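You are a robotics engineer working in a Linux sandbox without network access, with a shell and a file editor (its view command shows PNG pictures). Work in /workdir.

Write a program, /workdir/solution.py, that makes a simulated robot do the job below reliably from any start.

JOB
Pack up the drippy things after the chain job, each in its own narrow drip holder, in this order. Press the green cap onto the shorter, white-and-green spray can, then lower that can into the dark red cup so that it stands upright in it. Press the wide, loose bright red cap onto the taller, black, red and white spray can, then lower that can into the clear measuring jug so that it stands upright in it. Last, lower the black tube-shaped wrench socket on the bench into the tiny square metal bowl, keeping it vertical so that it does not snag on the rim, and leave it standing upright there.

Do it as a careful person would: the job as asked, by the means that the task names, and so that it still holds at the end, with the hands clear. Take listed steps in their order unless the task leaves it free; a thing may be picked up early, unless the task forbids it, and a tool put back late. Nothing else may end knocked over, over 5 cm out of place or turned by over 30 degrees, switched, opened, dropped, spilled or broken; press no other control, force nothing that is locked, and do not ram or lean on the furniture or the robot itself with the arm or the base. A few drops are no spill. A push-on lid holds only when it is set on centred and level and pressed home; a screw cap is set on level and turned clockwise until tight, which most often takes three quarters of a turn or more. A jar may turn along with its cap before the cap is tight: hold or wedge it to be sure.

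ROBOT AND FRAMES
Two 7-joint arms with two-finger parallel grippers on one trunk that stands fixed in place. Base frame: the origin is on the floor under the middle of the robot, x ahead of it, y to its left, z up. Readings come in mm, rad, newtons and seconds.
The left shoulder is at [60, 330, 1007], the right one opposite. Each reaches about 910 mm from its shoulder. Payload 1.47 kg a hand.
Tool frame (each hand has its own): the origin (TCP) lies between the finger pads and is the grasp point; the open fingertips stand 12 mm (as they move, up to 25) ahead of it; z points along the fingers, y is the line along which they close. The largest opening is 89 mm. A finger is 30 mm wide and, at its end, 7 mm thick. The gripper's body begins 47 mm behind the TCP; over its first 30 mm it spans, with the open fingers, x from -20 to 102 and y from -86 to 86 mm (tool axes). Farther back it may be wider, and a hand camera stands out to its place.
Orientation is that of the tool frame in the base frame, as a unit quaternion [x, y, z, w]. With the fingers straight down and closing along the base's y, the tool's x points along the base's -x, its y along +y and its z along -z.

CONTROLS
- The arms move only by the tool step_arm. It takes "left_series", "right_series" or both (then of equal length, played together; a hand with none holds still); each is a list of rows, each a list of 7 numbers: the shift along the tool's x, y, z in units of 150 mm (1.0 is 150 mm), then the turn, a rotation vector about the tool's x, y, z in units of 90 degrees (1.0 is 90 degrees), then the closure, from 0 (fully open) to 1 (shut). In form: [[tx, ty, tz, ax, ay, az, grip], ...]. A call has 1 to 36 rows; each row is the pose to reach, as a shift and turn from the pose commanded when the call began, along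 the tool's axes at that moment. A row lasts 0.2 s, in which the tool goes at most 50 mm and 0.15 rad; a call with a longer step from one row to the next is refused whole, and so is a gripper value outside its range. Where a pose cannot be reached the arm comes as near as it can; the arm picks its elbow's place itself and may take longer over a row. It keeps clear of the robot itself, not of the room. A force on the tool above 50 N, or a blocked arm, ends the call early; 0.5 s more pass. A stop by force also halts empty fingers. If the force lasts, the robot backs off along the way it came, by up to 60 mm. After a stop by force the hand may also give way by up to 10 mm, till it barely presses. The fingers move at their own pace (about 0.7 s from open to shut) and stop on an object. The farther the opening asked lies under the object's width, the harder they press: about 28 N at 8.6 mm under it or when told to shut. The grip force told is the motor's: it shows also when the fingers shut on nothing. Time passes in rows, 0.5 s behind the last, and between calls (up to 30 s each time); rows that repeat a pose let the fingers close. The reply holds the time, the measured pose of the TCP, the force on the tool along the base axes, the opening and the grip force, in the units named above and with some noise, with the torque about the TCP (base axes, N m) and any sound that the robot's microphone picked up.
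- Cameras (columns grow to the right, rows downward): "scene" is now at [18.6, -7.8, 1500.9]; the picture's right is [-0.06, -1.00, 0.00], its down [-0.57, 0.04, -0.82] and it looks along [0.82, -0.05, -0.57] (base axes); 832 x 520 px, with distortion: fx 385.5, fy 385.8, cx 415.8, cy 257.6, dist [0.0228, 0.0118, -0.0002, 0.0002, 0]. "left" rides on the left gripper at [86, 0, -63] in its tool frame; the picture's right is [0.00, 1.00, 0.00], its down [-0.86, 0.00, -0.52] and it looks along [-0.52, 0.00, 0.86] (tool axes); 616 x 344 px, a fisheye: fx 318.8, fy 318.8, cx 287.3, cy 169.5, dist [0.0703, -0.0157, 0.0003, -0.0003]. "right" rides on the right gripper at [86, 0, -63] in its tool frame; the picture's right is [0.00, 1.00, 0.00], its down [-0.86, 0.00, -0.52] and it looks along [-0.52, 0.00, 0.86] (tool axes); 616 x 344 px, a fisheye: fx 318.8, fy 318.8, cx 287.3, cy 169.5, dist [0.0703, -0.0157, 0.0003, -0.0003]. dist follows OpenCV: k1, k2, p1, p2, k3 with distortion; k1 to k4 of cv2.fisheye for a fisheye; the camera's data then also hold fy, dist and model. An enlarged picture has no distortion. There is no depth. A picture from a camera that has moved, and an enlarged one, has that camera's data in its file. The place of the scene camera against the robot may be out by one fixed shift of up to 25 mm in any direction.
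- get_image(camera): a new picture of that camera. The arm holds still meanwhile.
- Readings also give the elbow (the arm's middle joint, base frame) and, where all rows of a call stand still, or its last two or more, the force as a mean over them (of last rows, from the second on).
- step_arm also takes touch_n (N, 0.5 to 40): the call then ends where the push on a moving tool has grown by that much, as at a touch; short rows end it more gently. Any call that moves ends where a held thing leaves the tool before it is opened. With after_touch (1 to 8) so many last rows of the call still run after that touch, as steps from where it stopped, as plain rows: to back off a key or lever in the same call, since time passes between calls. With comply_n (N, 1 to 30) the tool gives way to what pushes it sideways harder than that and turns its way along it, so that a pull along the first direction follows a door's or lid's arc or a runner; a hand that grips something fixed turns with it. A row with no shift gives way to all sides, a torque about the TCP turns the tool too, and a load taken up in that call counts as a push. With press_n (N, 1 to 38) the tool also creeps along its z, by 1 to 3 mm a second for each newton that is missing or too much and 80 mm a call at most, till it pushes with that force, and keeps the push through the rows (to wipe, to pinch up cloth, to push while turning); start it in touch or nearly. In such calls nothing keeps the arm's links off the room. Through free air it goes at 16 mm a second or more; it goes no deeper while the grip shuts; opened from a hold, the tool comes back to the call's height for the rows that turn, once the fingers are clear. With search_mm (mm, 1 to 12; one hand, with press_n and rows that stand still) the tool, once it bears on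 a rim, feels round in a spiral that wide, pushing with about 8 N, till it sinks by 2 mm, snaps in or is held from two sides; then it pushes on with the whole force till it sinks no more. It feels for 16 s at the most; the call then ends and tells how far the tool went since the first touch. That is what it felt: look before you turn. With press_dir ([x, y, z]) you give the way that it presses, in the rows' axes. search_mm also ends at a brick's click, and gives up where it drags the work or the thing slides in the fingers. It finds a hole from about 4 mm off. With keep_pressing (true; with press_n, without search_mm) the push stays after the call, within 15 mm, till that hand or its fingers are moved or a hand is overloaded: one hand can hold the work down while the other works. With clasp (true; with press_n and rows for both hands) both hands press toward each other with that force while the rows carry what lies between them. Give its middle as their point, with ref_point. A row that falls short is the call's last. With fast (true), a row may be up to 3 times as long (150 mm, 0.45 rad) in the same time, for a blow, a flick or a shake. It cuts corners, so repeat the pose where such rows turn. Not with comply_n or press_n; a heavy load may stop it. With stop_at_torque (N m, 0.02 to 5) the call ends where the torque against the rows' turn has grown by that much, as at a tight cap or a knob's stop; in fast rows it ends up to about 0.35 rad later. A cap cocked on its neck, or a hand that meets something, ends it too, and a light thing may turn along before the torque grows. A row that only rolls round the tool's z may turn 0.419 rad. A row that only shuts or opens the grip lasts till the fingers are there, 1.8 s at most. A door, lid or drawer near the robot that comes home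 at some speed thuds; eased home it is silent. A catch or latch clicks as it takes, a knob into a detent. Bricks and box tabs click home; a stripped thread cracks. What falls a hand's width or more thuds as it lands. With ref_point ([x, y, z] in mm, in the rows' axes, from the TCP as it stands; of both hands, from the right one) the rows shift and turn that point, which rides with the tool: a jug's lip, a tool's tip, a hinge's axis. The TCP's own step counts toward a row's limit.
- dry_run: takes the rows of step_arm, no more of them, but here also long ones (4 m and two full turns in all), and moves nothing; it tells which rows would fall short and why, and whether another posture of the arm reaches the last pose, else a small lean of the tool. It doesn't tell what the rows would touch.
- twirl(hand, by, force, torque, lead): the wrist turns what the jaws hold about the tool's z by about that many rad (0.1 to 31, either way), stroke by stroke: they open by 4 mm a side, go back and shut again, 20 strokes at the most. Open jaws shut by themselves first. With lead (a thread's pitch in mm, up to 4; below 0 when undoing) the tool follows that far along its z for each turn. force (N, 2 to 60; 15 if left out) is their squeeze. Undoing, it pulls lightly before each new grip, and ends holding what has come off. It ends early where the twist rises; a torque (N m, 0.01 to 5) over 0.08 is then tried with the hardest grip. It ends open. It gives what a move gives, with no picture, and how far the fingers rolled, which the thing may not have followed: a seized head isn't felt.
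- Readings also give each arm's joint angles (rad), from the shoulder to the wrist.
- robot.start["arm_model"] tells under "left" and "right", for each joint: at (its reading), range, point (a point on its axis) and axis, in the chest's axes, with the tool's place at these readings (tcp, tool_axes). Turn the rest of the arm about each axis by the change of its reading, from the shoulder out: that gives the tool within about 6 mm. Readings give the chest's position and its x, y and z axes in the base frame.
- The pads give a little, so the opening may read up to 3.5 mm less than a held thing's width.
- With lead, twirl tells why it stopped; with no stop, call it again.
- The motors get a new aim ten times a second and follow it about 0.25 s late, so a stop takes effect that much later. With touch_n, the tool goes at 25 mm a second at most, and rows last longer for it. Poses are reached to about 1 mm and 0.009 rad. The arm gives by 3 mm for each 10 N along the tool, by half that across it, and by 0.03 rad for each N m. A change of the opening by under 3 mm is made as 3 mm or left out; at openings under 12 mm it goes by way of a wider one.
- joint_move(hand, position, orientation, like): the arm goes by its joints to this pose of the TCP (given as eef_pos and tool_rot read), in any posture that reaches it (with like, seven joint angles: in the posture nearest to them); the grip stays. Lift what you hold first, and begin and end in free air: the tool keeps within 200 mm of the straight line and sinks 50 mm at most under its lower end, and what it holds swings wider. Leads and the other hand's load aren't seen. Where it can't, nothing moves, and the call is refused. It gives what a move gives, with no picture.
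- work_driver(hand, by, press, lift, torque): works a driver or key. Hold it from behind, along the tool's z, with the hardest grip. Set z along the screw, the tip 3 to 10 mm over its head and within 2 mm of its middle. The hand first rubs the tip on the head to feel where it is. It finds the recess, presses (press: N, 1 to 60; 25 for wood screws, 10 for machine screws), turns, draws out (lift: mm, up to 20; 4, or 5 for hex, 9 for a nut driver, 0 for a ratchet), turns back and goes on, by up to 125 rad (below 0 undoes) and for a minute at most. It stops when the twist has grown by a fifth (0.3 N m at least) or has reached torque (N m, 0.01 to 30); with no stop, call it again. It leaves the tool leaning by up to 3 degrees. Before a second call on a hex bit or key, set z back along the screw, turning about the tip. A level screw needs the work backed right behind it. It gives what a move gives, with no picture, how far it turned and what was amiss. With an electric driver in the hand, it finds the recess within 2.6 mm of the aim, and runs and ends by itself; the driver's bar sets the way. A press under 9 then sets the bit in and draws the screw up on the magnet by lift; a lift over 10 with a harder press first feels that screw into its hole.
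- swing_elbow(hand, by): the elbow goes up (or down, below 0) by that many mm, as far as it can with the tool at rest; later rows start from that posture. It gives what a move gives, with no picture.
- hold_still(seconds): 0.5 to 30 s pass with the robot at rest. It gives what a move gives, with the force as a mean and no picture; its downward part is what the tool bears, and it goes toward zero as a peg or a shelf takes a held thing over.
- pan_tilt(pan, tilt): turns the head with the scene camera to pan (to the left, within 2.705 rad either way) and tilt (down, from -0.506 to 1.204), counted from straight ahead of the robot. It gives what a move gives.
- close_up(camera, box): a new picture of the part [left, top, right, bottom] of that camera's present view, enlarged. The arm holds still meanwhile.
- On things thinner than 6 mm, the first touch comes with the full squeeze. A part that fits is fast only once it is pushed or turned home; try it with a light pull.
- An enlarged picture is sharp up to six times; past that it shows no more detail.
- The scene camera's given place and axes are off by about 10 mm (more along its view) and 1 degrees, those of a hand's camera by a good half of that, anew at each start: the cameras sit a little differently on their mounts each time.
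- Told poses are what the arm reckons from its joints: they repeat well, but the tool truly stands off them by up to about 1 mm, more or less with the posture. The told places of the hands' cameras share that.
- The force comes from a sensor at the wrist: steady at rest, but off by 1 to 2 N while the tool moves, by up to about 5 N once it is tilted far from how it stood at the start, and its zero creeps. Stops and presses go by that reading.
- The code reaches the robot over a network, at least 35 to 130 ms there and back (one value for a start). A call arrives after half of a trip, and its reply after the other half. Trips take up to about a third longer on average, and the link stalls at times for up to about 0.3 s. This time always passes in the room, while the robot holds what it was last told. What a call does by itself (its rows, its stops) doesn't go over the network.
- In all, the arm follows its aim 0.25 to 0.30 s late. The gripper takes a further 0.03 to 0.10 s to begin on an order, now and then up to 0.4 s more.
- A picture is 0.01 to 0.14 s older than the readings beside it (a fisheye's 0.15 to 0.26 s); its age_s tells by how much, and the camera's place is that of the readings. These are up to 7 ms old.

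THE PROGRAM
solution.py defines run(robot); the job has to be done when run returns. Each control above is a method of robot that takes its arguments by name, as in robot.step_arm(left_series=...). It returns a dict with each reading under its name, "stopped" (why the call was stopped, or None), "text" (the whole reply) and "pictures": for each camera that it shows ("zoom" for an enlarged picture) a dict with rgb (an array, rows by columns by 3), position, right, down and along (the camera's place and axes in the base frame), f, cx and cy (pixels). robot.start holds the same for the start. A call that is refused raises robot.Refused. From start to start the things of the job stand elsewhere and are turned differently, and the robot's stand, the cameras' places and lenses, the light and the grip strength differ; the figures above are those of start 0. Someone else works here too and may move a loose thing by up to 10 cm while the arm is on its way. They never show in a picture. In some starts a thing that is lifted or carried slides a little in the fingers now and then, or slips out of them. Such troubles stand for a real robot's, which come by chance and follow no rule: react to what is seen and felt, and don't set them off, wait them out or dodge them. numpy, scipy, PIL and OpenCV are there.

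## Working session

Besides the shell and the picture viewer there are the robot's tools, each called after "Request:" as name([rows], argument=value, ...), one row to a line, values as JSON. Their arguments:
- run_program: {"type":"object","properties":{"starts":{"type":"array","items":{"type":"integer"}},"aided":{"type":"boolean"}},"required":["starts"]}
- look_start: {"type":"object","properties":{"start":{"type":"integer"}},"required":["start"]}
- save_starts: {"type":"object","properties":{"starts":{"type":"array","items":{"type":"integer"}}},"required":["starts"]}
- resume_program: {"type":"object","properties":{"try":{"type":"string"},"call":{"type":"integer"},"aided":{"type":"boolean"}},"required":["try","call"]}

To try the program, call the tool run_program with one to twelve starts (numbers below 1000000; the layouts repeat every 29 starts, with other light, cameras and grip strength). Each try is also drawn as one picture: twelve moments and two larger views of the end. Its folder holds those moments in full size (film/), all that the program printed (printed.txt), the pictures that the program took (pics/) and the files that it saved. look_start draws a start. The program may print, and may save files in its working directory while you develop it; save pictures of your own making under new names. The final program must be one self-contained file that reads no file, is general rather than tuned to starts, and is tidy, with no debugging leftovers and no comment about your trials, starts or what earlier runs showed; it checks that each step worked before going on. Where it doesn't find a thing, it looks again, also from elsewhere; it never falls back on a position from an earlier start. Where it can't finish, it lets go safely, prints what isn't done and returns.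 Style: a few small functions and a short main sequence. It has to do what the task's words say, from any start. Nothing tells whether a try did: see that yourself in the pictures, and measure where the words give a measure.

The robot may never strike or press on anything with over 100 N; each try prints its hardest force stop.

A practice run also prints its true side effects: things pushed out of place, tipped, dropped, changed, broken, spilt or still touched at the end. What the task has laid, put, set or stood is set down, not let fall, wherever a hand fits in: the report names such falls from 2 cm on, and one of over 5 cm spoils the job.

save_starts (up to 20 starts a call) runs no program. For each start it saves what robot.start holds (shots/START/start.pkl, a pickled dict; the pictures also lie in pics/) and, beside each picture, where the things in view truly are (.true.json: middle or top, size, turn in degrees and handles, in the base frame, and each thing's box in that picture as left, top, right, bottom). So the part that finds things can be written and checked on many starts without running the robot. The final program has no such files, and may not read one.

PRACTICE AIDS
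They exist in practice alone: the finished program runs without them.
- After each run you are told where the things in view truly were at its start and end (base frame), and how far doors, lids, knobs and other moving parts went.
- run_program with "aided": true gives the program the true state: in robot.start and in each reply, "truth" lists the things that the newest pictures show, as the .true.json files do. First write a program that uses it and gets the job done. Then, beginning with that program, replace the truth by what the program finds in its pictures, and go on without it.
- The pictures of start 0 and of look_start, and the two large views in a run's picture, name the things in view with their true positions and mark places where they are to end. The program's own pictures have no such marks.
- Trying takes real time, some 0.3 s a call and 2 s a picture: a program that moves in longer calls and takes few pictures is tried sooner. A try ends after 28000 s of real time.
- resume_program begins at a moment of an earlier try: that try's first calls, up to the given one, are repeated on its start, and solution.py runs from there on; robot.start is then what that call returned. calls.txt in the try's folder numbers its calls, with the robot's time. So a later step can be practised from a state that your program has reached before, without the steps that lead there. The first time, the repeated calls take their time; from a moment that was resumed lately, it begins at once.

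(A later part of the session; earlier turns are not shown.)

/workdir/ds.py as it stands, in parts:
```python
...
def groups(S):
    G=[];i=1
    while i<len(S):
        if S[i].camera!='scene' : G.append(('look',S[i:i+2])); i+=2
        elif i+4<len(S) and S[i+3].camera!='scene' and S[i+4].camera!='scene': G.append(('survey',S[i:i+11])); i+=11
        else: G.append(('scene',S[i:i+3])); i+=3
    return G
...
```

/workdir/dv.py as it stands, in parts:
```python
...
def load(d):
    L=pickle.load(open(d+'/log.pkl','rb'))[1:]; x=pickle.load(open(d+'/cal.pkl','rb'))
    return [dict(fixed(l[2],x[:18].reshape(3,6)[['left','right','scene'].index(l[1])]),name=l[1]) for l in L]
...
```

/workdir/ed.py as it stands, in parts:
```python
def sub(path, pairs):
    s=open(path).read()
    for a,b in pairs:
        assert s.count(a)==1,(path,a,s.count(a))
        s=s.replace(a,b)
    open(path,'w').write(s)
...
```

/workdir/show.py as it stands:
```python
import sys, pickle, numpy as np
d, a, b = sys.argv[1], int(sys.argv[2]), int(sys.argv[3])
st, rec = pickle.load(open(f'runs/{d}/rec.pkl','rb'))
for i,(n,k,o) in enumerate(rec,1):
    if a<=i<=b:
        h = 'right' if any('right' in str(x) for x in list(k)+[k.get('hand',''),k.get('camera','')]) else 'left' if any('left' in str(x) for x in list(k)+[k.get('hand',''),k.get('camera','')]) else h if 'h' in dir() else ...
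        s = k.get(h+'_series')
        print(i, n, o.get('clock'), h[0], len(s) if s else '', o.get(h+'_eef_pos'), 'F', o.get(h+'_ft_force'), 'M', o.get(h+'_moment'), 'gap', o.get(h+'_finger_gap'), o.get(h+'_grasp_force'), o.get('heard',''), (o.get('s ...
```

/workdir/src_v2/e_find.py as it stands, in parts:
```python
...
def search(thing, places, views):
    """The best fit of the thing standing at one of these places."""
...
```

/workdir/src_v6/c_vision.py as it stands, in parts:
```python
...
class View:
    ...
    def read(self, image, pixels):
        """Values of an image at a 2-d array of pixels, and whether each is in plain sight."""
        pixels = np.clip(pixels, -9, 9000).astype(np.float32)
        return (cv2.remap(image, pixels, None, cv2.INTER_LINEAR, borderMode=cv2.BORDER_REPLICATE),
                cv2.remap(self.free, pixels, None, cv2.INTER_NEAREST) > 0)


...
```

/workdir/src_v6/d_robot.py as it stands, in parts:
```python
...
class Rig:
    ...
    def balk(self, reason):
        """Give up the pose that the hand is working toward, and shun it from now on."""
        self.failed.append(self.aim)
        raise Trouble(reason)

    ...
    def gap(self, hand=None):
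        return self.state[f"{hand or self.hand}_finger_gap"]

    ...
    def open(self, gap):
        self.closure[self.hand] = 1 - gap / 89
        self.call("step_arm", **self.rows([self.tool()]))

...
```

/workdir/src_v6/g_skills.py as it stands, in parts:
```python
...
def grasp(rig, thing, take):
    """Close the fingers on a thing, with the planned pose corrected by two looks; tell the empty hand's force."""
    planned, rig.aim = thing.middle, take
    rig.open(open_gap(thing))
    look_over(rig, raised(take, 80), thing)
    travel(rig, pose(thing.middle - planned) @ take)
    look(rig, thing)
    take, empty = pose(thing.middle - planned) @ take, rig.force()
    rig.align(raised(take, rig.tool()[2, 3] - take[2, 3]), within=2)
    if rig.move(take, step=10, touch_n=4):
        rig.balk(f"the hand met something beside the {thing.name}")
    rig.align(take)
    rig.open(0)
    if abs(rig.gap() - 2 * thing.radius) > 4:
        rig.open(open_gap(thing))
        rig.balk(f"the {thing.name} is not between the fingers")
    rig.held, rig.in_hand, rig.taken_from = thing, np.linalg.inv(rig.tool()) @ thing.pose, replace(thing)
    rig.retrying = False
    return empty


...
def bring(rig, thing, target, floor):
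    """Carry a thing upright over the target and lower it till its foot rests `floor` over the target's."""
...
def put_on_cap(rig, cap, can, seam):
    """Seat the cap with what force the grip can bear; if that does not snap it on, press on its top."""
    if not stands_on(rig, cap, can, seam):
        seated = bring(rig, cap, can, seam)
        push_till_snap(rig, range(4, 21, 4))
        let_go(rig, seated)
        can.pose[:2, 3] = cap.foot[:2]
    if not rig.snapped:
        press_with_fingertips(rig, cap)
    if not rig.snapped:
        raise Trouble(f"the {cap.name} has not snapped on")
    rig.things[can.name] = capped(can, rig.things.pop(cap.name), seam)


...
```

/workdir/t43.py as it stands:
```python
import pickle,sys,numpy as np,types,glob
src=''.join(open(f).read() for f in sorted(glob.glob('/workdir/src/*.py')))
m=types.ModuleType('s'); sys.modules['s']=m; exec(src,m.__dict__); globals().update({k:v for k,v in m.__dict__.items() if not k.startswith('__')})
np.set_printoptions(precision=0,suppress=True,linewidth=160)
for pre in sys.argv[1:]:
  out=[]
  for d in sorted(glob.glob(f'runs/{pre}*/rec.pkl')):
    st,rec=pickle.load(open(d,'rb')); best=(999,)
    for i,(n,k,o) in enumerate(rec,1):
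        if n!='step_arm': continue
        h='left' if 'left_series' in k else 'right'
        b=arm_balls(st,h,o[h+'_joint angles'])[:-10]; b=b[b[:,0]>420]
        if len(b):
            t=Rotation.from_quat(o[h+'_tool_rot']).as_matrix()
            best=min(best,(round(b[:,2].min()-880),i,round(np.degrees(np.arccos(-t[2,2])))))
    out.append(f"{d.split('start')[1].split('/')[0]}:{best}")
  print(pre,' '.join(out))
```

```bash
cd /workdir && cat > t47.py <<'E'
import glob,re,os,pickle,numpy as np
from scipy.spatial.transform import Rotation as R
for d in sorted(glob.glob('runs/0*')):
    r=int(d[5:8])
    if r<15 or r in (20,21,22,23,26,30,31,33,35,36) or not os.path.exists(d+'/log.txt') or not os.path.exists(d+'/rec.pkl'): continue
    L=open(d+'/log.txt').read().split('\n')
    ev=[(i,l) for i,l in enumerate(L) if re.search(r'TROUBLE the (.*) has left the fingers',l)]
    if not ev: continue
    st,rec=pickle.load(open(d+'/rec.pkl','rb'))
    for i,l in ev:
      try:
        n=re.search(r'the (.*) has left',l).group(1); c=int(re.match(r'\[(\d+)\]',l).group(1))
        h='left' if any('left' in str(x) for x in list(rec[c-1][1])) else 'right'
        ps=[(nm,o) for nm,kw,o in rec[:c-1] if h+'_eef_pos' in o]
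        name,o=ps[-1]
        p=np.array(o[h+'_eef_pos']); p0=np.array(ps[-2][1][h+'_eef_pos'])
        z=R.from_quat(o[h+'_tool_rot']).as_matrix()[:,2]
        nxt=next((x for x in L[i:] if f'find {n}' in x),'')
        m=re.search(r'\(\[(.*?)\].*truetilt (\d+)',nxt)
        print(d[5:],n,name,'from',p0.round(),'at',p.round(),'lean',round(np.degrees(np.arccos(-z[2]))),'gap',o.get(h+'_finger_gap'),'->', 'MISSING' if 'MISSING' in nxt else m.groups() if m else nxt[:80])
      except Exception as e: print(d,e)
E
python3 t47.py; cat harness.py | head -40
```

```text
015_start10 tall can hold_still from [ 565. -456. 1038.] at [ 565. -456. 1038.] lean 30 gap 64.9 -> MISSING
015_start16 red cap hold_still from [ 590. -369.  895.] at [ 590. -369.  895.] lean 30 gap 65.5 -> [149] find red cap  [591.9, -349.3, 820.0] [0.01, 0.41, 0.06] err [-0.1, 0.7, -0
015_start18 green cap hold_still from [599. 402. 895.] at [599. 402. 895.] lean 38 gap 64.7 -> MISSING
018_start8 short can step_arm from [634. 656. 850.] at [635. 658. 906.] lean 1 gap 28.8 -> ('577.5, 524.4, 852.2', '90')
018_start8 short can step_arm from [655. 655. 849.] at [657. 654. 898.] lean 0 gap 46.8 -> ('579.0, 521.4, 853.1', '90')
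025_start3 short can step_arm from [664. 207. 993.] at [ 676.  183. 1072.] lean 53 gap 0.0 -> ('667.8, 203.9, 820.0', '0')
027_start102 tall can step_arm from [ 722. -230. 1018.] at [ 706. -233. 1126.] lean 30 gap 0.0 -> ('719.8, -228.1, 820.0', '0')
027_start107 green cap step_arm from [599. 350. 850.] at [599. 350. 872.] lean 30 gap 65.9 -> ('599.4, 344.4, 820.3', '0')
028_start103 short can step_arm from [526. 233. 994.] at [ 659.  159. 1029.] lean 38 gap 0.0 -> ('606.6, 186.8, 820.0', '0')
028_start116 short can step_arm from [649. 157. 993.] at [ 698.  110. 1031.] lean 30 gap 0.0 -> ('730.7, 218.3, 852.0', '90')
028_start120 tall can step_arm from [ 542. -230. 1018.] at [ 555. -216. 1110.] lean 30 gap 0.0 -> ('548.1, -227.6, 820.0', '0')
034_start116 green cap step_arm from [600. 351. 874.] at [592. 269. 962.] lean 30 gap 0.0 -> ('579.2, 326.1, 820.0', '0')
034_start212 red cap step_arm from [ 589. -369.  874.] at [ 559. -400.  992.] lean 30 gap 0.0 -> ('599.9, -362.1, 820.0', '0')
034_start212 red cap step_arm from [ 599. -362.  874.] at [ 557. -405. 1027.] lean 30 gap 0.0 -> ('704.2, -510.6, 869.9', '180')
034_start216 green cap step_arm from [601. 350. 875.] at [ 601.  350. 1008.] lean 45 gap 0.0 -> ('673.5, 314.9, 820.0', '0')
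037_start215 green cap step_arm from [599. 399. 874.] at [ 545.  355. 1020.] lean 23 gap 0.0 -> MISSING
037_start7 green cap step_arm from [649. 399. 873.] at [609. 347. 938.] lean 30 gap 0.0 -> ('752.2, 385.4, 820.0', '180')
037_start7 green cap step_arm from [750. 384. 874.] at [690. 451. 905.] lean 22 gap 0.0 -> ('663.0, 399.7, 820.0', '180')
037_start7 green cap step_arm from [662. 400. 872.] at [625. 492. 909.] lean 43 gap 0.0 -> MISSING

# ======== test harness: tilt and release things after their first pick
import zlib as _z
ROUNDS = 22
_pick, _done = pick, set()
def pick(rig, thing, hand, take):
    _pick(rig, thing, hand, take)
    rng = np.random.default_rng(_z.crc32((str(rig.robot.start['left_eef_pos']) + thing.name).encode()) + SEED)
    if thing.name in _done or thing.name not in DROP: return
    _done.add(thing.name)
    seats = free_seats(rig, thing, thing.foot)[0]
    places = list({tuple(s[:3, 3]) for s in seats}); places.sort(key=lambda p: apart(np.array(p), (thing.foot + (620, 0, 0)) / 2 + 0.3 * (thing.foot - (620, 0, 0))))
    cyl = obstacles(rig, thing)
    for trial in range(600):
        p = np.array(places[rng.integers(min(len(places), 3 + trial // 8))]); a = rng.uniform(0, 2 * np.pi)
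        way = np.array([np.cos(a), np.sin(a), 0]); tilt = np.radians(DROP[thing.name])
        end = replace(thing, pose=headed(p, np.degrees(a)) @ lying(thing) @ pose(thing.height / 2 * UP * (thing.height > 100) * 1.3))
        if gaps_to(np.c_[posts(end)[:, :2], np.zeros(7), np.full(7, thing.radius)], cyl)[0].min() < 12 or end.top[0] < rig.front + 20 or end.top[0] > 800: continue
        goal = pose(p, tilt * np.cross(UP, way)) @ pose(-thing.foot) @ thing.pose
        low = mesh(replace(thing, pose=goal))[0][..., 2].min()
        tool = raised(goal, BENCH + 4 - low) @ np.linalg.inv(rig.in_hand)
        b = body_balls(rig.hand, tool, open_gap(thing)); tool = raised(tool, max(0, BENCH + 10 - min(b[:, 2] - b[:, 3])))
        if rating(rig, rig.hand, tool, open_gap(thing), cyl, 60) < -15: continue
        w = way_to(rig, tool, tool)
        if w and arm_follows(rig, rig.hand, [*w, tool]):
            _note('HARNESS drop', thing.name, _f(p), 'toward', round(np.degrees(a)))
            rig.glide(*w); rig.move(tool, step=10, touch_n=5)
            rig.open(89); raise RuntimeError('not noticed')
    _note('HARNESS no way', thing.name)
```

```bash
cd /workdir && cat ed.py; cat dev.py | head -80; grep -h "not where it was" runs/0[1-3]*/printed.txt | sort | uniq -c; grep -l "not where it was" runs/02[4-9]*/printed.txt runs/03[247]*/printed.txt | tr '\n' ' '; python3 show.py 037_start22 48 75
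```

```text
def sub(path, pairs):
    s=open(path).read()
    for a,b in pairs:
        assert s.count(a)==1,(path,a,s.count(a))
        s=s.replace(a,b)
    open(path,'w').write(s)
def between(path,a,b,new):
    s=open(path).read(); i=s.index(a); j=s.index(b,i) if b else len(s)
    open(path,'w').write(s[:i]+new+s[j:])


# ======== development logging
import pickle as _pk, time as _tm, traceback as _tb
_LOG = []
_N = [0]
def _f(a): return np.round(np.asarray(a, float), 1).tolist()
def _note(*a): _LOG.append(f"[{_N[0]}] " + " ".join(str(x) for x in a))
class _Spy:
    def __init__(s, r): s._r, s.start, s.Refused, s.rec, s.truth = r, r.start, r.Refused, [], {}
    def __getattr__(s, name):
        def f(**k):
            o = getattr(s._r, name)(**k); _N[0] += 1
            s.rec.append((name, k, {a: ({c: {x: y for x, y in p.items() if x != 'rgb'} for c, p in b.items()} if a == 'pictures' else b) for a, b in o.items()}))
            for t in o.get('truth', []):
                key = t['name'] + (str(int(t['size'][2])) if t['name'] == 'lid' else '')
                if key[:3] in ('cha', 'spr', 'lid', 'dar', 'mea', 'ext', 'flo'): s.truth[key] = t
            if name == 'dry_run':
                if 'fall short' in o['text']: _note('dry', o['text'][:30], o['text'].split('(')[-1][:90])
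            elif o.get('stopped') or o.get('heard') or 'press_n' in k or 'short' in o['text']:
                h = _RIG[0].hand
                _note(name, 't', o['clock'], h, o[h + '_eef_pos'], 'F', o[h + '_ft_force'], 'gap', o[h + '_finger_gap'], k.get('press_n', ''), str(o.get('stopped') or '').split(':', 1)[-1][:60], o.get('heard', ''), [l[:120] for l in o['text'].split('\n') if 'short' in l])
            return o
        return f
_RIG = [None]
_TN = {'short can': 'chain lube can', 'tall can': 'spray can', 'cup': 'dark red parts cup', 'jug': 'measuring jug', 'socket': 'extra-large impact socket', 'bowl': 'float bowl', 'green cap': 'lid46', 'red cap': 'lid51'}
def _err(th):
    t = _RIG[0].robot.truth.get(_TN[th.name])
    if not t or th.pose is None: return ''
    c = np.array(t['centre']); y = np.radians(t['yaw'])
    if t['tilt'] > 45: return f"err {_f(apply(th.pose, t['size'][2] / 2 * UP) - c)} truetilt {t['tilt']} axis {_f(th.pose[:3, 2])}"
    if th.name == 'jug': c = c - 14.5 * np.array([np.cos(y), np.sin(y), 0])
    return f"err {_f(apply(th.pose, t['size'][2] / 2 * UP) - c)} truetilt {t['tilt']}" + (f" yawerr {(np.degrees(rotvec(th.pose)[2] - y) + 180) % 360 - 180:.0f}" if th.name == 'jug' else '')
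def _tilt(th): return round(float(np.degrees(np.arccos(np.clip(th.pose[2, 2], -1, 1)))), 1)
_SC = []
def _wrap(name, after):
    g = globals()[name]
    def w(*a, **k):
        if name != 'fit': _SC.clear()
        r = g(*a, **k); after(r, *a, **k); return r
    globals()[name] = w
def _sc():
    v = [None if s is None else round(s, 2) for s in _SC]
    return v[:1] + sorted([x for x in v[1:] if x], reverse=True)[:3]
_wrap('fit', lambda r, *a, **k: _SC.append(r[0]))
_wrap('find', lambda r, rig, th, *a, **k: _note('find', th.name, 'MISSING' if th.missing else '', None if th.pose is None else (_f(th.foot), _tilt(th)), _sc(), _err(th)))
_wrap('measure_hold', lambda r, rig, v: _note('hold', rig.held.name, _sc(), 'grip', _f(np.linalg.inv(rig.in_hand)[:3, 3]), 'tilt', _tilt(rig.held), _err(rig.held)))
def _ly(t): return 'lean', _f(np.degrees(np.arctan2(t[:3, 2] @ np.cross(UP, t[:3, 1]), -t[2, 2]))), 'yaw', _f(np.degrees(np.arctan2(t[0, 1], -t[1, 1])))
_wrap('plan_grasp', lambda r, rig, th, *a: _note('plan', th.name, _f(r[1][:3, 3]), r[0], *_ly(r[1])) if r else _note('NOPLAN', th.name, len(a[0])))
_wrap('plan_seat', lambda r, rig, seats, *a: _note('seat', rig.held.name, _f(r[:3, 3]), 'up', _f(r[2, 2]), *_ly(seating_pose(rig.in_hand, r))) if r is not None else _note('NOSEAT', len(seats)))
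_wrap('grasp', lambda r, rig, th, *a: setattr(rig, '_empty', r))
_wrap('pick', lambda r, rig, th, *a: _note('weight', th.name, _f((rig._empty - rig.force())[2])))
_wrap('top_glow', lambda r, v, c: r is not None and _note('glow', c.name, round(r, 2)))
_init, _run = Rig.__init__, run
def _i(s, r): _RIG[0] = s; _init(s, r)
Rig.__init__ = _i
def _t(s, m=''): Exception.__init__(s, m); _note('TROUBLE', m)
Trouble.__init__ = _t
def run(robot):
    spy, t = _Spy(robot), _tm.process_time()
    try: _run(spy)
    except Exception: _note(_tb.format_exc()); raise
    finally:
        _note('cpu', round(_tm.process_time() - t))
        open('log.txt', 'w').write('\n'.join(_LOG) + '\n')
        _pk.dump(({k: v for k, v in robot.start.items() if k != 'pictures'}, spy.rec), open('rec.pkl', 'wb'))
      6 the bowl is not where it was
      1 the cup is not where it was
      4 the green cap is not where it was
      1 the red cap is not where it was
      1 the short can is not where it was
      6 the socket is not where it was
     11 the tall can is not where it was
runs/025_start16/printed.txt runs/027_start108/printed.txt runs/028_start108/printed.txt runs/034_start103/printed.txt runs/034_start212/printed.txt runs/037_start103/printed.txt 48 step_arm 87.2 l 6 [549.8, 301.1, 850.3] F [0.6, -0.6, 0.4] M [0.09, 0.1, 0.06] gap 80.6 0.0  
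49 step_arm 88.0 l 1 [548.7, 299.1, 849.9] F [0.1, -0.7, 0.3] M [0.1, 0.01, 0.06] gap 80.6 0.0  
50 step_arm 88.8 l 1 [549.7, 300.6, 849.7] F [0.5, -0.9, 0.7] M [0.11, 0.11, 0.07] gap 80.6 0.0  
51 step_arm 90.4 l 1 [549.7, 300.7, 849.9] F [0.6, -1.0, 0.8] M [0.12, 0.13, 0.08] gap 65.9 28.1  
52 step_arm 91.5 l 2 [549.5, 300.7, 873.4] F [0.7, -0.3, 0.3] M [0.03, 0.11, 0.02] gap 65.9 27.7  
53 hold_still 92.5 l  [549.4, 300.9, 873.5] F [0.5, -0.7, 0.1] M [0.09, 0.06, 0.05] gap 65.9 28.1  
54 get_image None l  None F None M None gap None None  
55 close_up None l  None F None M None gap None None  
56 dry_run None l 9 None F None M None gap None None  
57 step_arm 95.9 l 10 [536.3, 369.6, 1024.6] F [0.1, -1.0, 0.3] M [0.12, 0.03, 0.08] gap 65.9 27.7  
58 hold_still 97.0 l  [536.3, 369.4, 1024.6] F [0.1, -1.1, 0.3] M [0.14, 0.03, 0.09] gap 65.9 27.4  
59 get_image None l  None F None M None gap None None  
60 close_up None l  None F None M None gap None None  
61 step_arm 99.5 l 6 [610.8, 382.8, 1024.2] F [0.0, -0.9, 0.4] M [0.1, 0.02, 0.07] gap 65.9 28.3  
62 hold_still 100.6 l  [610.7, 382.8, 1024.1] F [0.1, -0.8, 0.4] M [0.1, 0.02, 0.07] gap 65.9 27.9  
63 get_image None l  None F None M None gap None None  
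64 close_up None l  None F None M None gap None None  
65 step_arm 102.0 l 1 [610.5, 382.9, 1016.7] F [0.1, -1.0, 0.4] M [0.13, 0.04, 0.09] gap 65.9 28.2  
66 step_arm 103.8 l 3 [610.6, 382.6, 987.2] F [0.1, -0.7, 0.4] M [0.08, 0.03, 0.06] gap 65.9 28.0  
67 step_arm 105.3 l 8 [610.8, 382.6, 981.4] F [-0.2, -0.6, 1.1] M [0.06, 0.07, 0.06] gap 65.9 27.8  row's line, as far along as the tool got
68 step_arm 106.9 l 5 [610.8, 382.6, 981.3] F [-0.8, -0.6, 3.8] M [0.07, 0.13, 0.06] gap 65.9 27.5  
69 step_arm 108.5 l 5 [611.0, 382.6, 981.1] F [-3.1, -0.6, 8.3] M [0.06, 0.22, 0.06] gap 65.9 27.4  
70 step_arm 110.1 l 5 [610.6, 382.6, 980.9] F [-1.2, -0.8, 12.0] M [0.07, 0.17, 0.07] gap 65.9 28.5  
71 step_arm 111.7 l 5 [610.1, 382.6, 979.7] F [-3.4, -0.4, 15.1] M [0.03, 0.21, 0.04] gap 65.9 28.1 snap 
72 step_arm 113.3 l 5 [606.8, 382.4, 979.9] F [2.4, -1.1, 2.5] M [0.14, -0.11, 0.02] gap 65.9 27.8  
73 step_arm 114.3 l 1 [606.5, 383.0, 978.6] F [0.2, -0.3, 0.1] M [0.04, 0.0, 0.04] gap 80.6 0.2  
74 step_arm 118.6 l 18 [399.5, 559.6, 1200.8] F [0.4, -1.4, 0.3] M [0.18, 0.05, 0.11] gap 80.6 0.2  
75 joint_move 119.7 l  [400.0, 559.9, 1199.7] F [0.4, -0.7, 0.1] M [0.08, 0.03, 0.06] gap 80.6 0.0  
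```

```bash
cd /workdir && python3 - <<'E'
from ed import *
sub('src/g_skills.py',[("""        rig.balk(f"the {thing.name} is not between the fingers")
""","""        rig.balk(f"the {thing.name} is not between the fingers")
    rig.open(rig.gap() - (3 if thing.is_cap else 8))
"""),
("""        seated = bring(rig, cap, can, seam)
""","""        seated = bring(rig, cap, can, seam)
        rig.open(0)
""")])
E
./build.sh
```

```text
1454 solution.py
```

Request:
run_program(starts=[7,215,212,216,116,107], aided=true)

```text
start 7: the program ran to its end; ended at 630 s after 447 calls; force stops 0; side effects: none; picture: runs/038_start7/film.png
truly, at the start (base frame, mm): chain lube can middle [580.0, 201.0, 901.0], turned 146.0 degrees; dark red parts cup middle [872.0, 112.0, 843.0], turned -82.0 degrees; spray can middle [622.0, -210.0, 909.0], turned -122.0 degrees; measuring jug middle [704.0, -45.0, 892.0], turned 0.0 degrees; extra-large impact socket middle [560.0, 391.0, 840.0], turned 64.0 degrees; float bowl middle [563.0, 81.0, 832.0], turned -77.0 degrees
truly, at the end (base frame, mm): chain lube can middle [874.0, 112.0, 905.0], turned 103.0 degrees; dark red parts cup middle [872.0, 112.0, 843.0], turned -82.0 degrees; spray can middle [690.0, -43.0, 913.0], turned -112.0 degrees; measuring jug middle [704.0, -45.0, 892.0], turned 0.0 degrees; extra-large impact socket middle [563.0, 82.0, 844.0], turned 23.0 degrees; float bowl middle [563.0, 81.0, 832.0], turned -77.0 degrees
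truly, parts that move: left workbench drawer slides from 0 (shut) to 545 (open) mm: 0 at the start, 0 to 0 on the way, 0 at the end; right workbench drawer slides from 0 (shut) to 545 (open) mm: 0 at the start, 0 to 0 on the way, 0 at the end
the hand does not get there
the short can has to be taken anew
the red cap has left the fingers
the red cap has left the fingers

start 215: the program ran to its end; ended at 346 s after 239 calls; force stops 0; side effects: none; picture: runs/038_start215/film.png
truly, at the start (base frame, mm): chain lube can middle [535.0, 277.0, 901.0], turned 2.0 degrees; dark red parts cup middle [672.0, 98.0, 843.0], turned -25.0 degrees; spray can middle [599.0, -440.0, 909.0], turned -73.0 degrees; measuring jug middle [586.0, -86.0, 892.0], turned -2.0 degrees; extra-large impact socket middle [573.0, 192.0, 840.0], turned 152.0 degrees; float bowl middle [493.0, 126.0, 832.0], turned 72.0 degrees
truly, at the end (base frame, mm): chain lube can middle [673.0, 98.0, 905.0], turned -51.0 degrees; dark red parts cup middle [672.0, 98.0, 843.0], turned -25.0 degrees; spray can middle [573.0, -85.0, 913.0], turned -33.0 degrees; measuring jug middle [586.0, -86.0, 892.0], turned -2.0 degrees; extra-large impact socket middle [493.0, 126.0, 844.0], turned 153.0 degrees; float bowl middle [493.0, 126.0, 832.0], turned 72.0 degrees
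truly, parts that move: right workbench drawer slides from 0 (shut) to 545 (open) mm: 0 at the start, 0 to 0 on the way, 0 at the end; left workbench drawer slides from 0 (shut) to 545 (open) mm: 0 at the start, 0 to 0 on the way, 0 at the end

start 212: the program ran to its end; ended at 314 s after 239 calls; force stops 0; side effects: none; picture: runs/038_start212/film.png
truly, at the start (base frame, mm): chain lube can middle [630.0, 215.0, 901.0], turned -79.0 degrees; dark red parts cup middle [769.0, 90.0, 843.0], turned 176.0 degrees; spray can middle [558.0, -502.0, 909.0], turned -134.0 degrees; measuring jug middle [587.0, -155.0, 892.0], turned 162.0 degrees; extra-large impact socket middle [508.0, 323.0, 840.0], turned 12.0 degrees; float bowl middle [646.0, 1.0, 832.0], turned -93.0 degrees
truly, at the end (base frame, mm): chain lube can middle [769.0, 90.0, 905.0], turned -85.0 degrees; dark red parts cup middle [769.0, 90.0, 843.0], turned 176.0 degrees; spray can middle [602.0, -159.0, 913.0], turned -95.0 degrees; measuring jug middle [587.0, -155.0, 892.0], turned 162.0 degrees; extra-large impact socket middle [646.0, 1.0, 844.0], turned -17.0 degrees; float bowl middle [646.0, 1.0, 832.0], turned -93.0 degrees
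truly, parts that move: right workbench drawer slides from 0 (shut) to 545 (open) mm: 0 at the start, 0 to 0 on the way, 0 at the end; left workbench drawer slides from 0 (shut) to 545 (open) mm: 0 at the start, 0 to 0 on the way, 0 at the end

start 216: the program ran to its end; ended at 400 s after 296 calls; force stops 0; side effects: none; picture: runs/038_start216/film.png
truly, at the start (base frame, mm): chain lube can middle [589.0, 438.0, 901.0], turned 7.0 degrees; dark red parts cup middle [781.0, 109.0, 843.0], turned 8.0 degrees; spray can middle [697.0, -422.0, 909.0], turned -2.0 degrees; measuring jug middle [555.0, -101.0, 892.0], turned -12.0 degrees; extra-large impact socket middle [791.0, 23.0, 840.0], turned 69.0 degrees; float bowl middle [523.0, 155.0, 832.0], turned 95.0 degrees
truly, at the end (base frame, mm): chain lube can middle [782.0, 107.0, 905.0], turned -84.0 degrees; dark red parts cup middle [781.0, 109.0, 843.0], turned 8.0 degrees; spray can middle [540.0, -98.0, 913.0], turned 39.0 degrees; measuring jug middle [555.0, -101.0, 892.0], turned -12.0 degrees; extra-large impact socket middle [521.0, 154.0, 844.0], turned 38.0 degrees; float bowl middle [523.0, 155.0, 832.0], turned 95.0 degrees
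truly, parts that move: right workbench drawer slides from 0 (shut) to 545 (open) mm: 0 at the start, 0 to 0 on the way, 0 at the end; left workbench drawer slides from 0 (shut) to 545 (open) mm: 0 at the start, 0 to 0 on the way, 0 at the end
the hand met something beside the short can
the tall can has not come along

start 116: the program ran to its end; ended at 399 s after 290 calls; force stops 0; side effects: none; picture: runs/038_start116/film.png
truly, at the start (base frame, mm): chain lube can middle [652.0, 153.0, 901.0], turned 60.0 degrees; dark red parts cup middle [795.0, 74.0, 843.0], turned -77.0 degrees; spray can middle [671.0, -512.0, 909.0], turned -25.0 degrees; measuring jug middle [601.0, -143.0, 892.0], turned -105.0 degrees; extra-large impact socket middle [563.0, 190.0, 840.0], turned -53.0 degrees; float bowl middle [651.0, 15.0, 832.0], turned 157.0 degrees
truly, at the end (base frame, mm): chain lube can middle [797.0, 73.0, 905.0], turned 61.0 degrees; dark red parts cup middle [795.0, 74.0, 843.0], turned -77.0 degrees; spray can middle [605.0, -126.0, 913.0], turned 15.0 degrees; measuring jug middle [601.0, -143.0, 892.0], turned -105.0 degrees; extra-large impact socket middle [652.0, 16.0, 844.0], turned -62.0 degrees; float bowl middle [651.0, 15.0, 832.0], turned 157.0 degrees
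truly, parts that move: right workbench drawer slides from 0 (shut) to 545 (open) mm: 0 at the start, 0 to 0 on the way, 0 at the end; left workbench drawer slides from 0 (shut) to 545 (open) mm: 0 at the start, 0 to 0 on the way, 0 at the end
no free way
the red cap has left the fingers

start 107: the program ran to its end; ended at 313 s after 240 calls; force stops 0; side effects: none; picture: runs/038_start107/film.png
truly, at the start (base frame, mm): chain lube can middle [678.0, 426.0, 901.0], turned 90.0 degrees; dark red parts cup middle [679.0, 245.0, 843.0], turned 104.0 degrees; spray can middle [635.0, -472.0, 909.0], turned 162.0 degrees; measuring jug middle [599.0, -194.0, 892.0], turned -105.0 degrees; extra-large impact socket middle [782.0, 3.0, 840.0], turned -6.0 degrees; float bowl middle [548.0, 199.0, 832.0], turned -14.0 degrees
truly, at the end (base frame, mm): chain lube can middle [681.0, 245.0, 905.0], turned 70.0 degrees; dark red parts cup middle [679.0, 245.0, 843.0], turned 104.0 degrees; spray can middle [605.0, -180.0, 913.0], turned -178.0 degrees; measuring jug middle [599.0, -194.0, 892.0], turned -105.0 degrees; extra-large impact socket middle [549.0, 199.0, 844.0], turned 4.0 degrees; float bowl middle [548.0, 199.0, 832.0], turned -14.0 degrees
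truly, parts that move: left workbench drawer slides from 0 (shut) to 545 (open) mm: 0 at the start, 0 to 0 on the way, 0 at the end; right workbench drawer slides from 0 (shut) to 545 (open) mm: 0 at the start, 0 to 0 on the way, 0 at the end
```

```bash
cd /workdir && python3 t47.py | grep ^038; for s in 7 216 116; do echo == $s; grep -v "find \|glow" runs/038_start$s/log.txt | grep -B7 -A4 "TROUBLE" | cut -c1-190 | head -48; done
```

```text
038_start116 red cap step_arm from [ 589. -370.  874.] at [ 597. -448. 1006.] lean 30 gap 62.7 -> ('549.7, -452.9, 820.0', '0')
038_start7 red cap step_arm from [ 640. -321.  873.] at [ 630. -310. 1019.] lean 30 gap 61.5 -> ('627.1, -443.3, 820.0', '179')
038_start7 red cap step_arm from [ 627. -442.  872.] at [ 609. -519.  906.] lean 25 gap 62.7 -> ('645.5, -536.5, 852.2', '90')
== 7
[98] weight short can 3.0
[99] seat short can [872.4, 112.4, 824.0] up 1.0 lean 68.1 yaw -20.0
[103] hold short can [0.07, 0.22, 0.22, 0.22] grip [-0.5, 0.6, 110.1] tilt 0.9 err [-0.5, -0.1, 1.1] truetilt 1
[104] step_arm t 160.2 left [869.8, 133.1, 988.5] F [-0.5, -0.2, -3.5] gap 64.8    ['left hand out of reach, approached as far as the arm can: row 8 (row 8: the arm is stretched; short by 20
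[105] step_arm t 161.0 left [869.4, 128.5, 988.8] F [-0.4, -0.4, -3.3] gap 64.8    ['left hand out of reach, approached as far as the arm can: row 1 (row 1: the arm is stretched; short by 6.
[106] step_arm t 161.8 left [869.2, 126.5, 987.4] F [-0.5, 0.1, -3.5] gap 64.8    ['left hand out of reach, approached as far as the arm can: row 1 (row 1: the arm is stretched; short by 5.0
[107] step_arm t 162.8 left [868.5, 123.4, 987.8] F [-0.5, 0.0, -3.5] gap 64.8    ['left hand out of reach, approached as far as the arm can: row 1 (row 1: the arm is stretched; short by 12.
[107] TROUBLE the hand does not get there
[111] dry left hand would fall short: ro row 4: the arm is stretched; short by 5.0 mm and 0.052 rad; another posture of the arm rea
[112] dry left hand would fall short: ro row 3: the arm is stretched; short by 5.0 mm and 0.0 rad; another posture of the arm reach
[112] NOSEAT 27
[113] seat short can [700.0, 100.0, 820.0] up 1.0 lean 67.6 yaw -20.0
[117] hold short can [0.2, 0.21, 0.2, 0.13] grip [-0.5, 0.7, 110.2] tilt 0.3 err [-1.0, -0.5, 1.0] truetilt 0
[120] step_arm t 177.3 left [699.2, 100.5, 930.7] F [0.2, -0.7, -0.2] gap 64.8   the force on the tool changed by as much as was asked; the   []
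[121] TROUBLE the short can has to be taken anew
[127] plan short can [699.2, 100.1, 923.8] left lean 68.0 yaw -20.0
[143] hold short can [0.17, 0.17, 0.16, -0.03] grip [-0.8, 0.4, 103.7] tilt 0.2 err [-1.1, -0.3, 0.5] truetilt 0
[143] weight short can 3.2
[144] seat short can [873.1, 111.7, 824.0] up 1.0 lean 68.1 yaw -49.9
--
[152] hold short can [0.2, 0.21, 0.21, 0.05] grip [-0.7, 0.5, 103.7] tilt 0.3 err [-0.6, 0.3, 0.3] truetilt 1
[155] step_arm t 230.2 left [872.3, 113.1, 927.9] F [-0.8, -0.1, -2.5] gap 64.8   the force on the tool changed by as much as was asked; the   []
[166] plan red cap [640.3, -320.5, 850.2] right lean 30.0 yaw 30.0
[182] hold red cap [0.27, 0.27, 0.26, 0.22] grip [-0.4, -0.5, 30.1] tilt 0.0 err [0.4, -0.3, -0.6] truetilt 0
[182] weight red cap 0.2
[183] seat red cap [621.5, -209.8, 967.5] up 1.0 lean 30.0 yaw 10.4
[184] step_arm t 267.7 right [630.4, -310.5, 1018.8] F [0.6, -0.5, 0.0] gap 61.5   the held thing left the tool; the commanded pose is now the  []
[185] TROUBLE the red cap has left the fingers
[220] NOPLAN red cap 442
[221] plan red cap [626.4, -443.3, 849.9] right lean 45.0 yaw -0.0
[237] hold red cap [None, 0.04, 0.04, 0.03] grip [-0.3, 0.0, 20.8] tilt 179.8 err [0.1, 0.4, -1.2] truetilt 180 axis [-0.0, 0.0, -1.0]
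[237] weight red cap -0.1
[237] NOSEAT 442
[238] seat red cap [600.0, -575.5, 852.7] up 0.0 lean -44.8 yaw -89.8
[239] step_arm t 355.7 right [608.7, -518.8, 905.8] F [0.3, -0.8, 0.5] gap 62.7   the held thing left the tool; the commanded pose is now the  []
[240] TROUBLE the red cap has left the fingers
[276] plan red cap [627.4, -507.8, 852.7] right lean 53.0 yaw -57.8
[292] hold red cap [None, -0.11, -0.11, -0.12] grip [-0.6, -0.0, 34.1] tilt 89.8 err [0.7, 0.8, -1.3] truetilt 90 axis [-0.5, 0.8, 0.0]
[292] weight red cap 0.1
[293] seat red cap [600.0, -350.0, 820.0] up 1.0 lean -36.9 yaw -59.1
== 216
[68] step_arm t 110.9 left [589.3, 438.8, 982.0] F [0.3, 1.1, 4.2] gap 66.1 4   []
[69] step_arm t 112.5 left [589.4, 439.0, 981.9] F [-0.9, 0.3, 8.1] gap 66.1 8   []
[70] step_arm t 114.1 left [589.4, 439.2, 981.7] F [-2.7, -0.4, 12.1] gap 66.1 12   []
[71] step_arm t 115.7 left [588.8, 438.8, 980.7] F [-0.4, -0.1, 15.0] gap 66.1 16  snap []
[72] step_arm t 117.3 left [586.9, 437.5, 980.8] F [0.5, 1.5, 1.7] gap 65.7 1.5   []
[79] plan short can [587.2, 436.8, 923.8] left lean 68.0 yaw 10.0
[89] step_arm t 138.3 left [587.1, 436.7, 948.7] F [-0.4, 0.6, 2.7] gap 81.7   the force on the tool changed by as much as was asked; the   []
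[89] TROUBLE the hand met something beside the short can
[95] plan short can [587.9, 436.0, 923.8] left lean 68.0 yaw 70.0
[111] hold short can [0.17, 0.18, 0.18, -0.02] grip [-0.5, -0.5, 103.5] tilt 0.1 err [1.0, -0.0, 0.6] truetilt 0
[111] weight short can 3.5
[112] seat short can [781.9, 108.2, 824.0] up 1.0 lean 68.0 yaw -20.0
--
[182] step_arm t 256.5 right [700.6, -425.3, 1046.8] F [-0.1, 0.1, 17.6] gap 0.0 18   []
[183] step_arm t 258.1 right [700.8, -425.1, 1046.7] F [-1.0, -0.7, 22.8] gap 0.0 23   []
[184] step_arm t 259.7 right [699.8, -425.0, 1045.8] F [-1.4, 0.5, 27.0] gap 0.0 28  snap []
[185] step_arm t 261.3 right [697.8, -425.4, 1046.6] F [1.8, -0.7, 3.8] gap 0.0 1.5   []
[191] plan tall can [697.8, -424.7, 993.7] right lean 30.0 yaw -10.0
[207] hold tall can [0.1, 0.19, 0.18, 0.17] grip [2.1, -0.1, 194.3] tilt 0.2 err [-3.8, 0.6, 4.8] truetilt 0
[208] step_arm t 288.3 right [698.2, -425.0, 1018.4] F [-0.5, -1.1, 1.3] gap 65.7   the force on the tool changed by as much as was asked; the   []
[209] TROUBLE the tall can has not come along
[215] plan tall can [700.1, -427.2, 993.7] right lean 30.0 yaw -10.0
[231] hold tall can [0.12, 0.14, 0.13, 0.11] grip [-0.4, 0.2, 173.8] tilt 0.2 err [0.1, -0.9, -0.3] truetilt 0
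[231] weight tall can 4.2
[232] seat tall can [542.6, -98.4, 823.0] up 1.0 lean 30.3 yaw 29.4
== 116
[80] plan short can [647.9, 155.3, 923.8] left lean 68.0 yaw -20.0
[96] hold short can [0.17, 0.18, 0.17, -0.01] grip [-0.2, -0.1, 103.4] tilt 0.3 err [0.0, 0.3, 0.8] truetilt 0
[96] weight short can 2.7
[97] seat short can [796.2, 74.9, 824.0] up 1.0 lean 68.4 yaw -19.9
[101] hold short can [0.22, 0.25, 0.24, 0.19] grip [-0.1, -0.2, 103.8] tilt 0.4 err [-0.6, 0.1, 2.5] truetilt 0
[105] hold short can [0.21, 0.21, 0.21, 0.15] grip [0.0, -0.4, 104.0] tilt 0.1 err [-0.1, 0.8, 1.9] truetilt 0
[108] step_arm t 162.6 left [796.2, 73.8, 929.6] F [0.4, -0.6, 2.7] gap 64.7   the force on the tool changed by as much as was asked; the   []
[109] TROUBLE no free way
[109] TROUBLE no free way
[110] step_arm t 166.4 left [795.5, 75.4, 1125.0] F [0.0, -0.6, 4.5] gap 81.2    ['left hand out of reach, approached as far as the arm can: row 6 (row 6: joint 1 at its end (1 is at the sho
[115] plan red cap [590.4, -370.8, 850.2] right lean 30.0 yaw -0.0
[131] hold red cap [0.22, 0.26, 0.24, 0.23] grip [-0.5, 0.4, 30.1] tilt 0.1 err [0.0, 0.2, -0.1] truetilt 0
[131] weight red cap 0.0
[132] seat red cap [671.4, -512.9, 967.5] up 1.0 lean 29.8 yaw -20.2
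[133] step_arm t 194.4 right [596.7, -447.9, 1005.9] F [0.1, -0.2, 0.0] gap 62.7   the held thing left the tool; the commanded pose is now the thud []
[134] TROUBLE the red cap has left the fingers
[169] plan red cap [549.3, -452.8, 850.2] right lean 30.0 yaw -10.0
[185] hold red cap [0.22, 0.25, 0.23, 0.21] grip [-0.5, 0.5, 30.3] tilt 0.1 err [-0.3, 0.3, -0.1] truetilt 0
[185] weight red cap 0.0
[186] seat red cap [671.3, -512.8, 967.5] up 1.0 lean 30.0 yaw -19.5
```

```bash
cd /workdir && python3 show.py 038_start216 79 92 | cut -c1-170; python3 t43.py 038; python3 show.py 038_start116 106 112 | cut -c1-170; cat pc.py | head -20; python3 pc.py 038_start216 86 87 90 91
```

```text
79 dry_run None l 36 None F None M None gap None None  
80 step_arm 126.1 l 1 [399.6, 560.2, 1200.3] F [0.2, 0.4, 0.9] M [-0.05, 0.09, -0.01] gap 81.7 0.1  
81 step_arm 129.6 l 14 [548.8, 430.7, 1011.2] F [0.4, 0.9, 1.8] M [-0.09, 0.29, -0.09] gap 81.7 0.1  
82 hold_still 130.7 l  [548.7, 430.6, 1011.2] F [0.2, 0.7, 2.1] M [-0.09, 0.3, -0.08] gap 81.7 0.1  
83 get_image None l  None F None M None gap None None  
84 close_up None l  None F None M None gap None None  
85 step_arm 132.8 l 6 [587.1, 435.8, 1029.5] F [0.3, 0.7, 1.9] M [-0.09, 0.28, -0.09] gap 81.7 0.0  
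86 hold_still 133.8 l  [586.8, 436.1, 1029.3] F [0.1, 0.7, 2.0] M [-0.09, 0.29, -0.09] gap 81.7 0.1  
87 get_image None l  None F None M None gap None None  
88 close_up None l  None F None M None gap None None  
89 step_arm 138.3 l 11 [587.1, 436.7, 948.7] F [-0.4, 0.6, 2.7] M [-0.09, 0.3, -0.1] gap 81.7 0.1  row's line, as far along as the tool got
90 step_arm 142.7 l 18 [400.5, 561.0, 1200.6] F [0.2, 0.5, 0.9] M [-0.06, 0.1, -0.03] gap 81.7 0.1  
91 joint_move 143.7 l  [399.7, 559.9, 1200.6] F [0.3, 0.3, 1.0] M [-0.04, 0.13, -0.02] gap 81.7 0.0  
92 close_up None l  None F None M None gap None None  
038 107:(59, 91, 68) 116:(50, 108, 68) 212:(93, 109, 68) 215:(114, 110, 68) 216:(100, 123, 68) 7:(45, 155, 68)
106 step_arm 158.8 l 1 [796.0, 74.3, 977.1] F [0.2, -1.0, 1.3] M [0.28, 0.56, 0.11] gap 64.7 28.1  
107 step_arm 161.1 l 5 [796.9, 73.7, 934.6] F [0.2, -0.1, 1.6] M [0.25, 0.6, 0.04] gap 64.7 27.5  
108 step_arm 162.6 l 8 [796.2, 73.8, 929.6] F [0.4, -0.6, 2.7] M [0.3, 0.55, 0.08] gap 64.7 27.7  row's line, as far along as the tool got
109 step_arm 163.6 l 1 [796.2, 73.8, 929.7] F [0.7, -0.7, 4.0] M [0.25, 0.55, 0.06] gap 81.2 0.1  
110 step_arm 166.4 l 7 [795.5, 75.4, 1125.0] F [0.0, -0.6, 4.5] M [0.27, 0.56, 0.09] gap 81.2 0.1  
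111 joint_move 171.7 l  [400.0, 560.0, 1200.5] F [-0.2, -0.8, 2.1] M [0.12, 0.12, 0.07] gap 81.2 0.1  
112 close_up None l  None F None M None gap None None  
# montage of the pictures taken at these calls: pc.py RUN n n n
from rp import *
S=shots(sys.argv[1]); ims=[]
for n in map(int,sys.argv[2:]):
    s=min(S,key=lambda s:abs(s.n-n)); im=cv2.imread(s.file); k=min(616/im.shape[1],400/im.shape[0]); im=cv2.resize(im,None,fx=k,fy=k)
    c=np.zeros((400,616,3),np.uint8); c[:im.shape[0],:im.shape[1]]=im; cv2.putText(c,str(s.n),(5,20),0,.7,(0,255,255),2); ims.append(c)
sheet(ims,2)
```

```bash
cd /workdir && python3 - <<'E'
import pickle,glob,collections
for d in sorted(glob.glob('runs/038_*')):
    st,rec=pickle.load(open(d+'/rec.pkl','rb'))
    out=[]
    for n,k,o in rec:
        for h in ('left','right'):
            if h+'_series' in k and n=='step_arm':
                c=k[h+'_series'][0][6]
                if o[h+'_grasp_force']>3:
                    t=(round(89*(1-c)),round(o[h+'_finger_gap']),round(o[h+'_grasp_force']/2)*2)
                    if not out or t[0]!=out[-1][0]: out.append(t)
    print(d[5:],out)
E
```

```text
038_start107 [(0, 66, 28), (63, 66, 18), (0, 66, 28), (57, 65, 28), (0, 65, 28), (62, 65, 18), (0, 65, 28), (57, 65, 28), (0, 27, 28), (19, 27, 28)]
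038_start116 [(0, 66, 28), (63, 66, 18), (0, 66, 28), (57, 65, 28), (0, 66, 28), (63, 66, 18), (0, 65, 28), (62, 65, 16), (0, 65, 28), (57, 65, 28), (0, 28, 28), (20, 28, 28)]
038_start212 [(0, 66, 28), (63, 66, 18), (0, 66, 28), (58, 66, 28), (0, 66, 28), (63, 66, 18), (0, 66, 28), (58, 66, 28), (0, 27, 28), (19, 27, 28)]
038_start215 [(0, 65, 28), (62, 65, 18), (0, 65, 26), (58, 66, 28), (0, 65, 28), (62, 65, 18), (0, 65, 28), (57, 65, 28), (0, 27, 28), (19, 27, 28)]
038_start216 [(0, 66, 26), (63, 66, 24), (0, 66, 24), (57, 65, 24), (0, 66, 26), (63, 66, 24), (0, 66, 24), (58, 66, 26), (0, 66, 24), (58, 66, 24), (0, 28, 26), (20, 28, 26)]
038_start7 [(0, 65, 28), (62, 65, 18), (0, 65, 28), (57, 65, 28), (0, 65, 28), (57, 65, 28), (0, 65, 28), (62, 65, 18), (0, 66, 28), (63, 66, 18), (0, 66, 28), (63, 66, 18), (0, 65, 28), (62, 65, 18), (0, 65, 28), (57, 65, 28), (0, 28, 28), (20, 28, 28)]
```

```bash
cd /workdir && python3 - <<'E'
from ed import *
sub('src/g_skills.py',[("""    rig.open(rig.gap() - (3 if thing.is_cap else 8))
""","""    rig.open(rig.gap() - (3 if thing.is_cap else 8))        # firm, but the fingers cannot snap shut
""")])
E
rm -rf src_v6; cp -r src src_v6; ./build.sh final; awk 'length>120' solution.py; grep -n "#" solution.py | grep -v "# ----"; grep -n "open(\|truth\|print" solution.py | grep -v "rig.open\|self.open\|def open"; python3 -m pyflakes solution.py 2>&1 | head
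```

```text
1388 solution.py
16:BENCH = 820.0                      # height of the bench top
17:AREA = (400, 1000, -700, 700)      # x and y range in which things are looked for
90:# In the job's order: what is to stand on what, and how high over that one's foot.
98:    profile: list           # (height, radius, whether an edge shows there), from the foot up
99:    colour: str             # how it stands out from the wood ...
100:    cue: tuple              # ... within this (height, radius)
101:    grip: float = 0.0       # how high over its foot the fingers end when it is held from above ...
102:    waist: float = 0.0      # ... and when it is held from the side, if its holder is low enough for that
103:    turns: tuple = (0,)     # turns about its axis that look different
106:    parts: tuple = ()       # of a capped can: the can and the cap
655:ABSENT, LIKELY, SURE = 0.02, 0.08, 0.12        # how well an outline fits
841:REACH = (230, 630)                 # from the shoulder to the wrist, a little short of folded and stretched
842:MARGIN = 15                        # kept from everything while travelling
843:CLUTTER = 30                       # height of the flat things that lie about
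1153:    rig.open(rig.gap() - (3 if thing.is_cap else 8))        # firm, but the fingers cannot snap shut
1381:            print(trouble)
1386:            print(trouble)
1388:        print(f"not done: {thing.name} to {target.name}")
python3.13: No module named pyflakes
```

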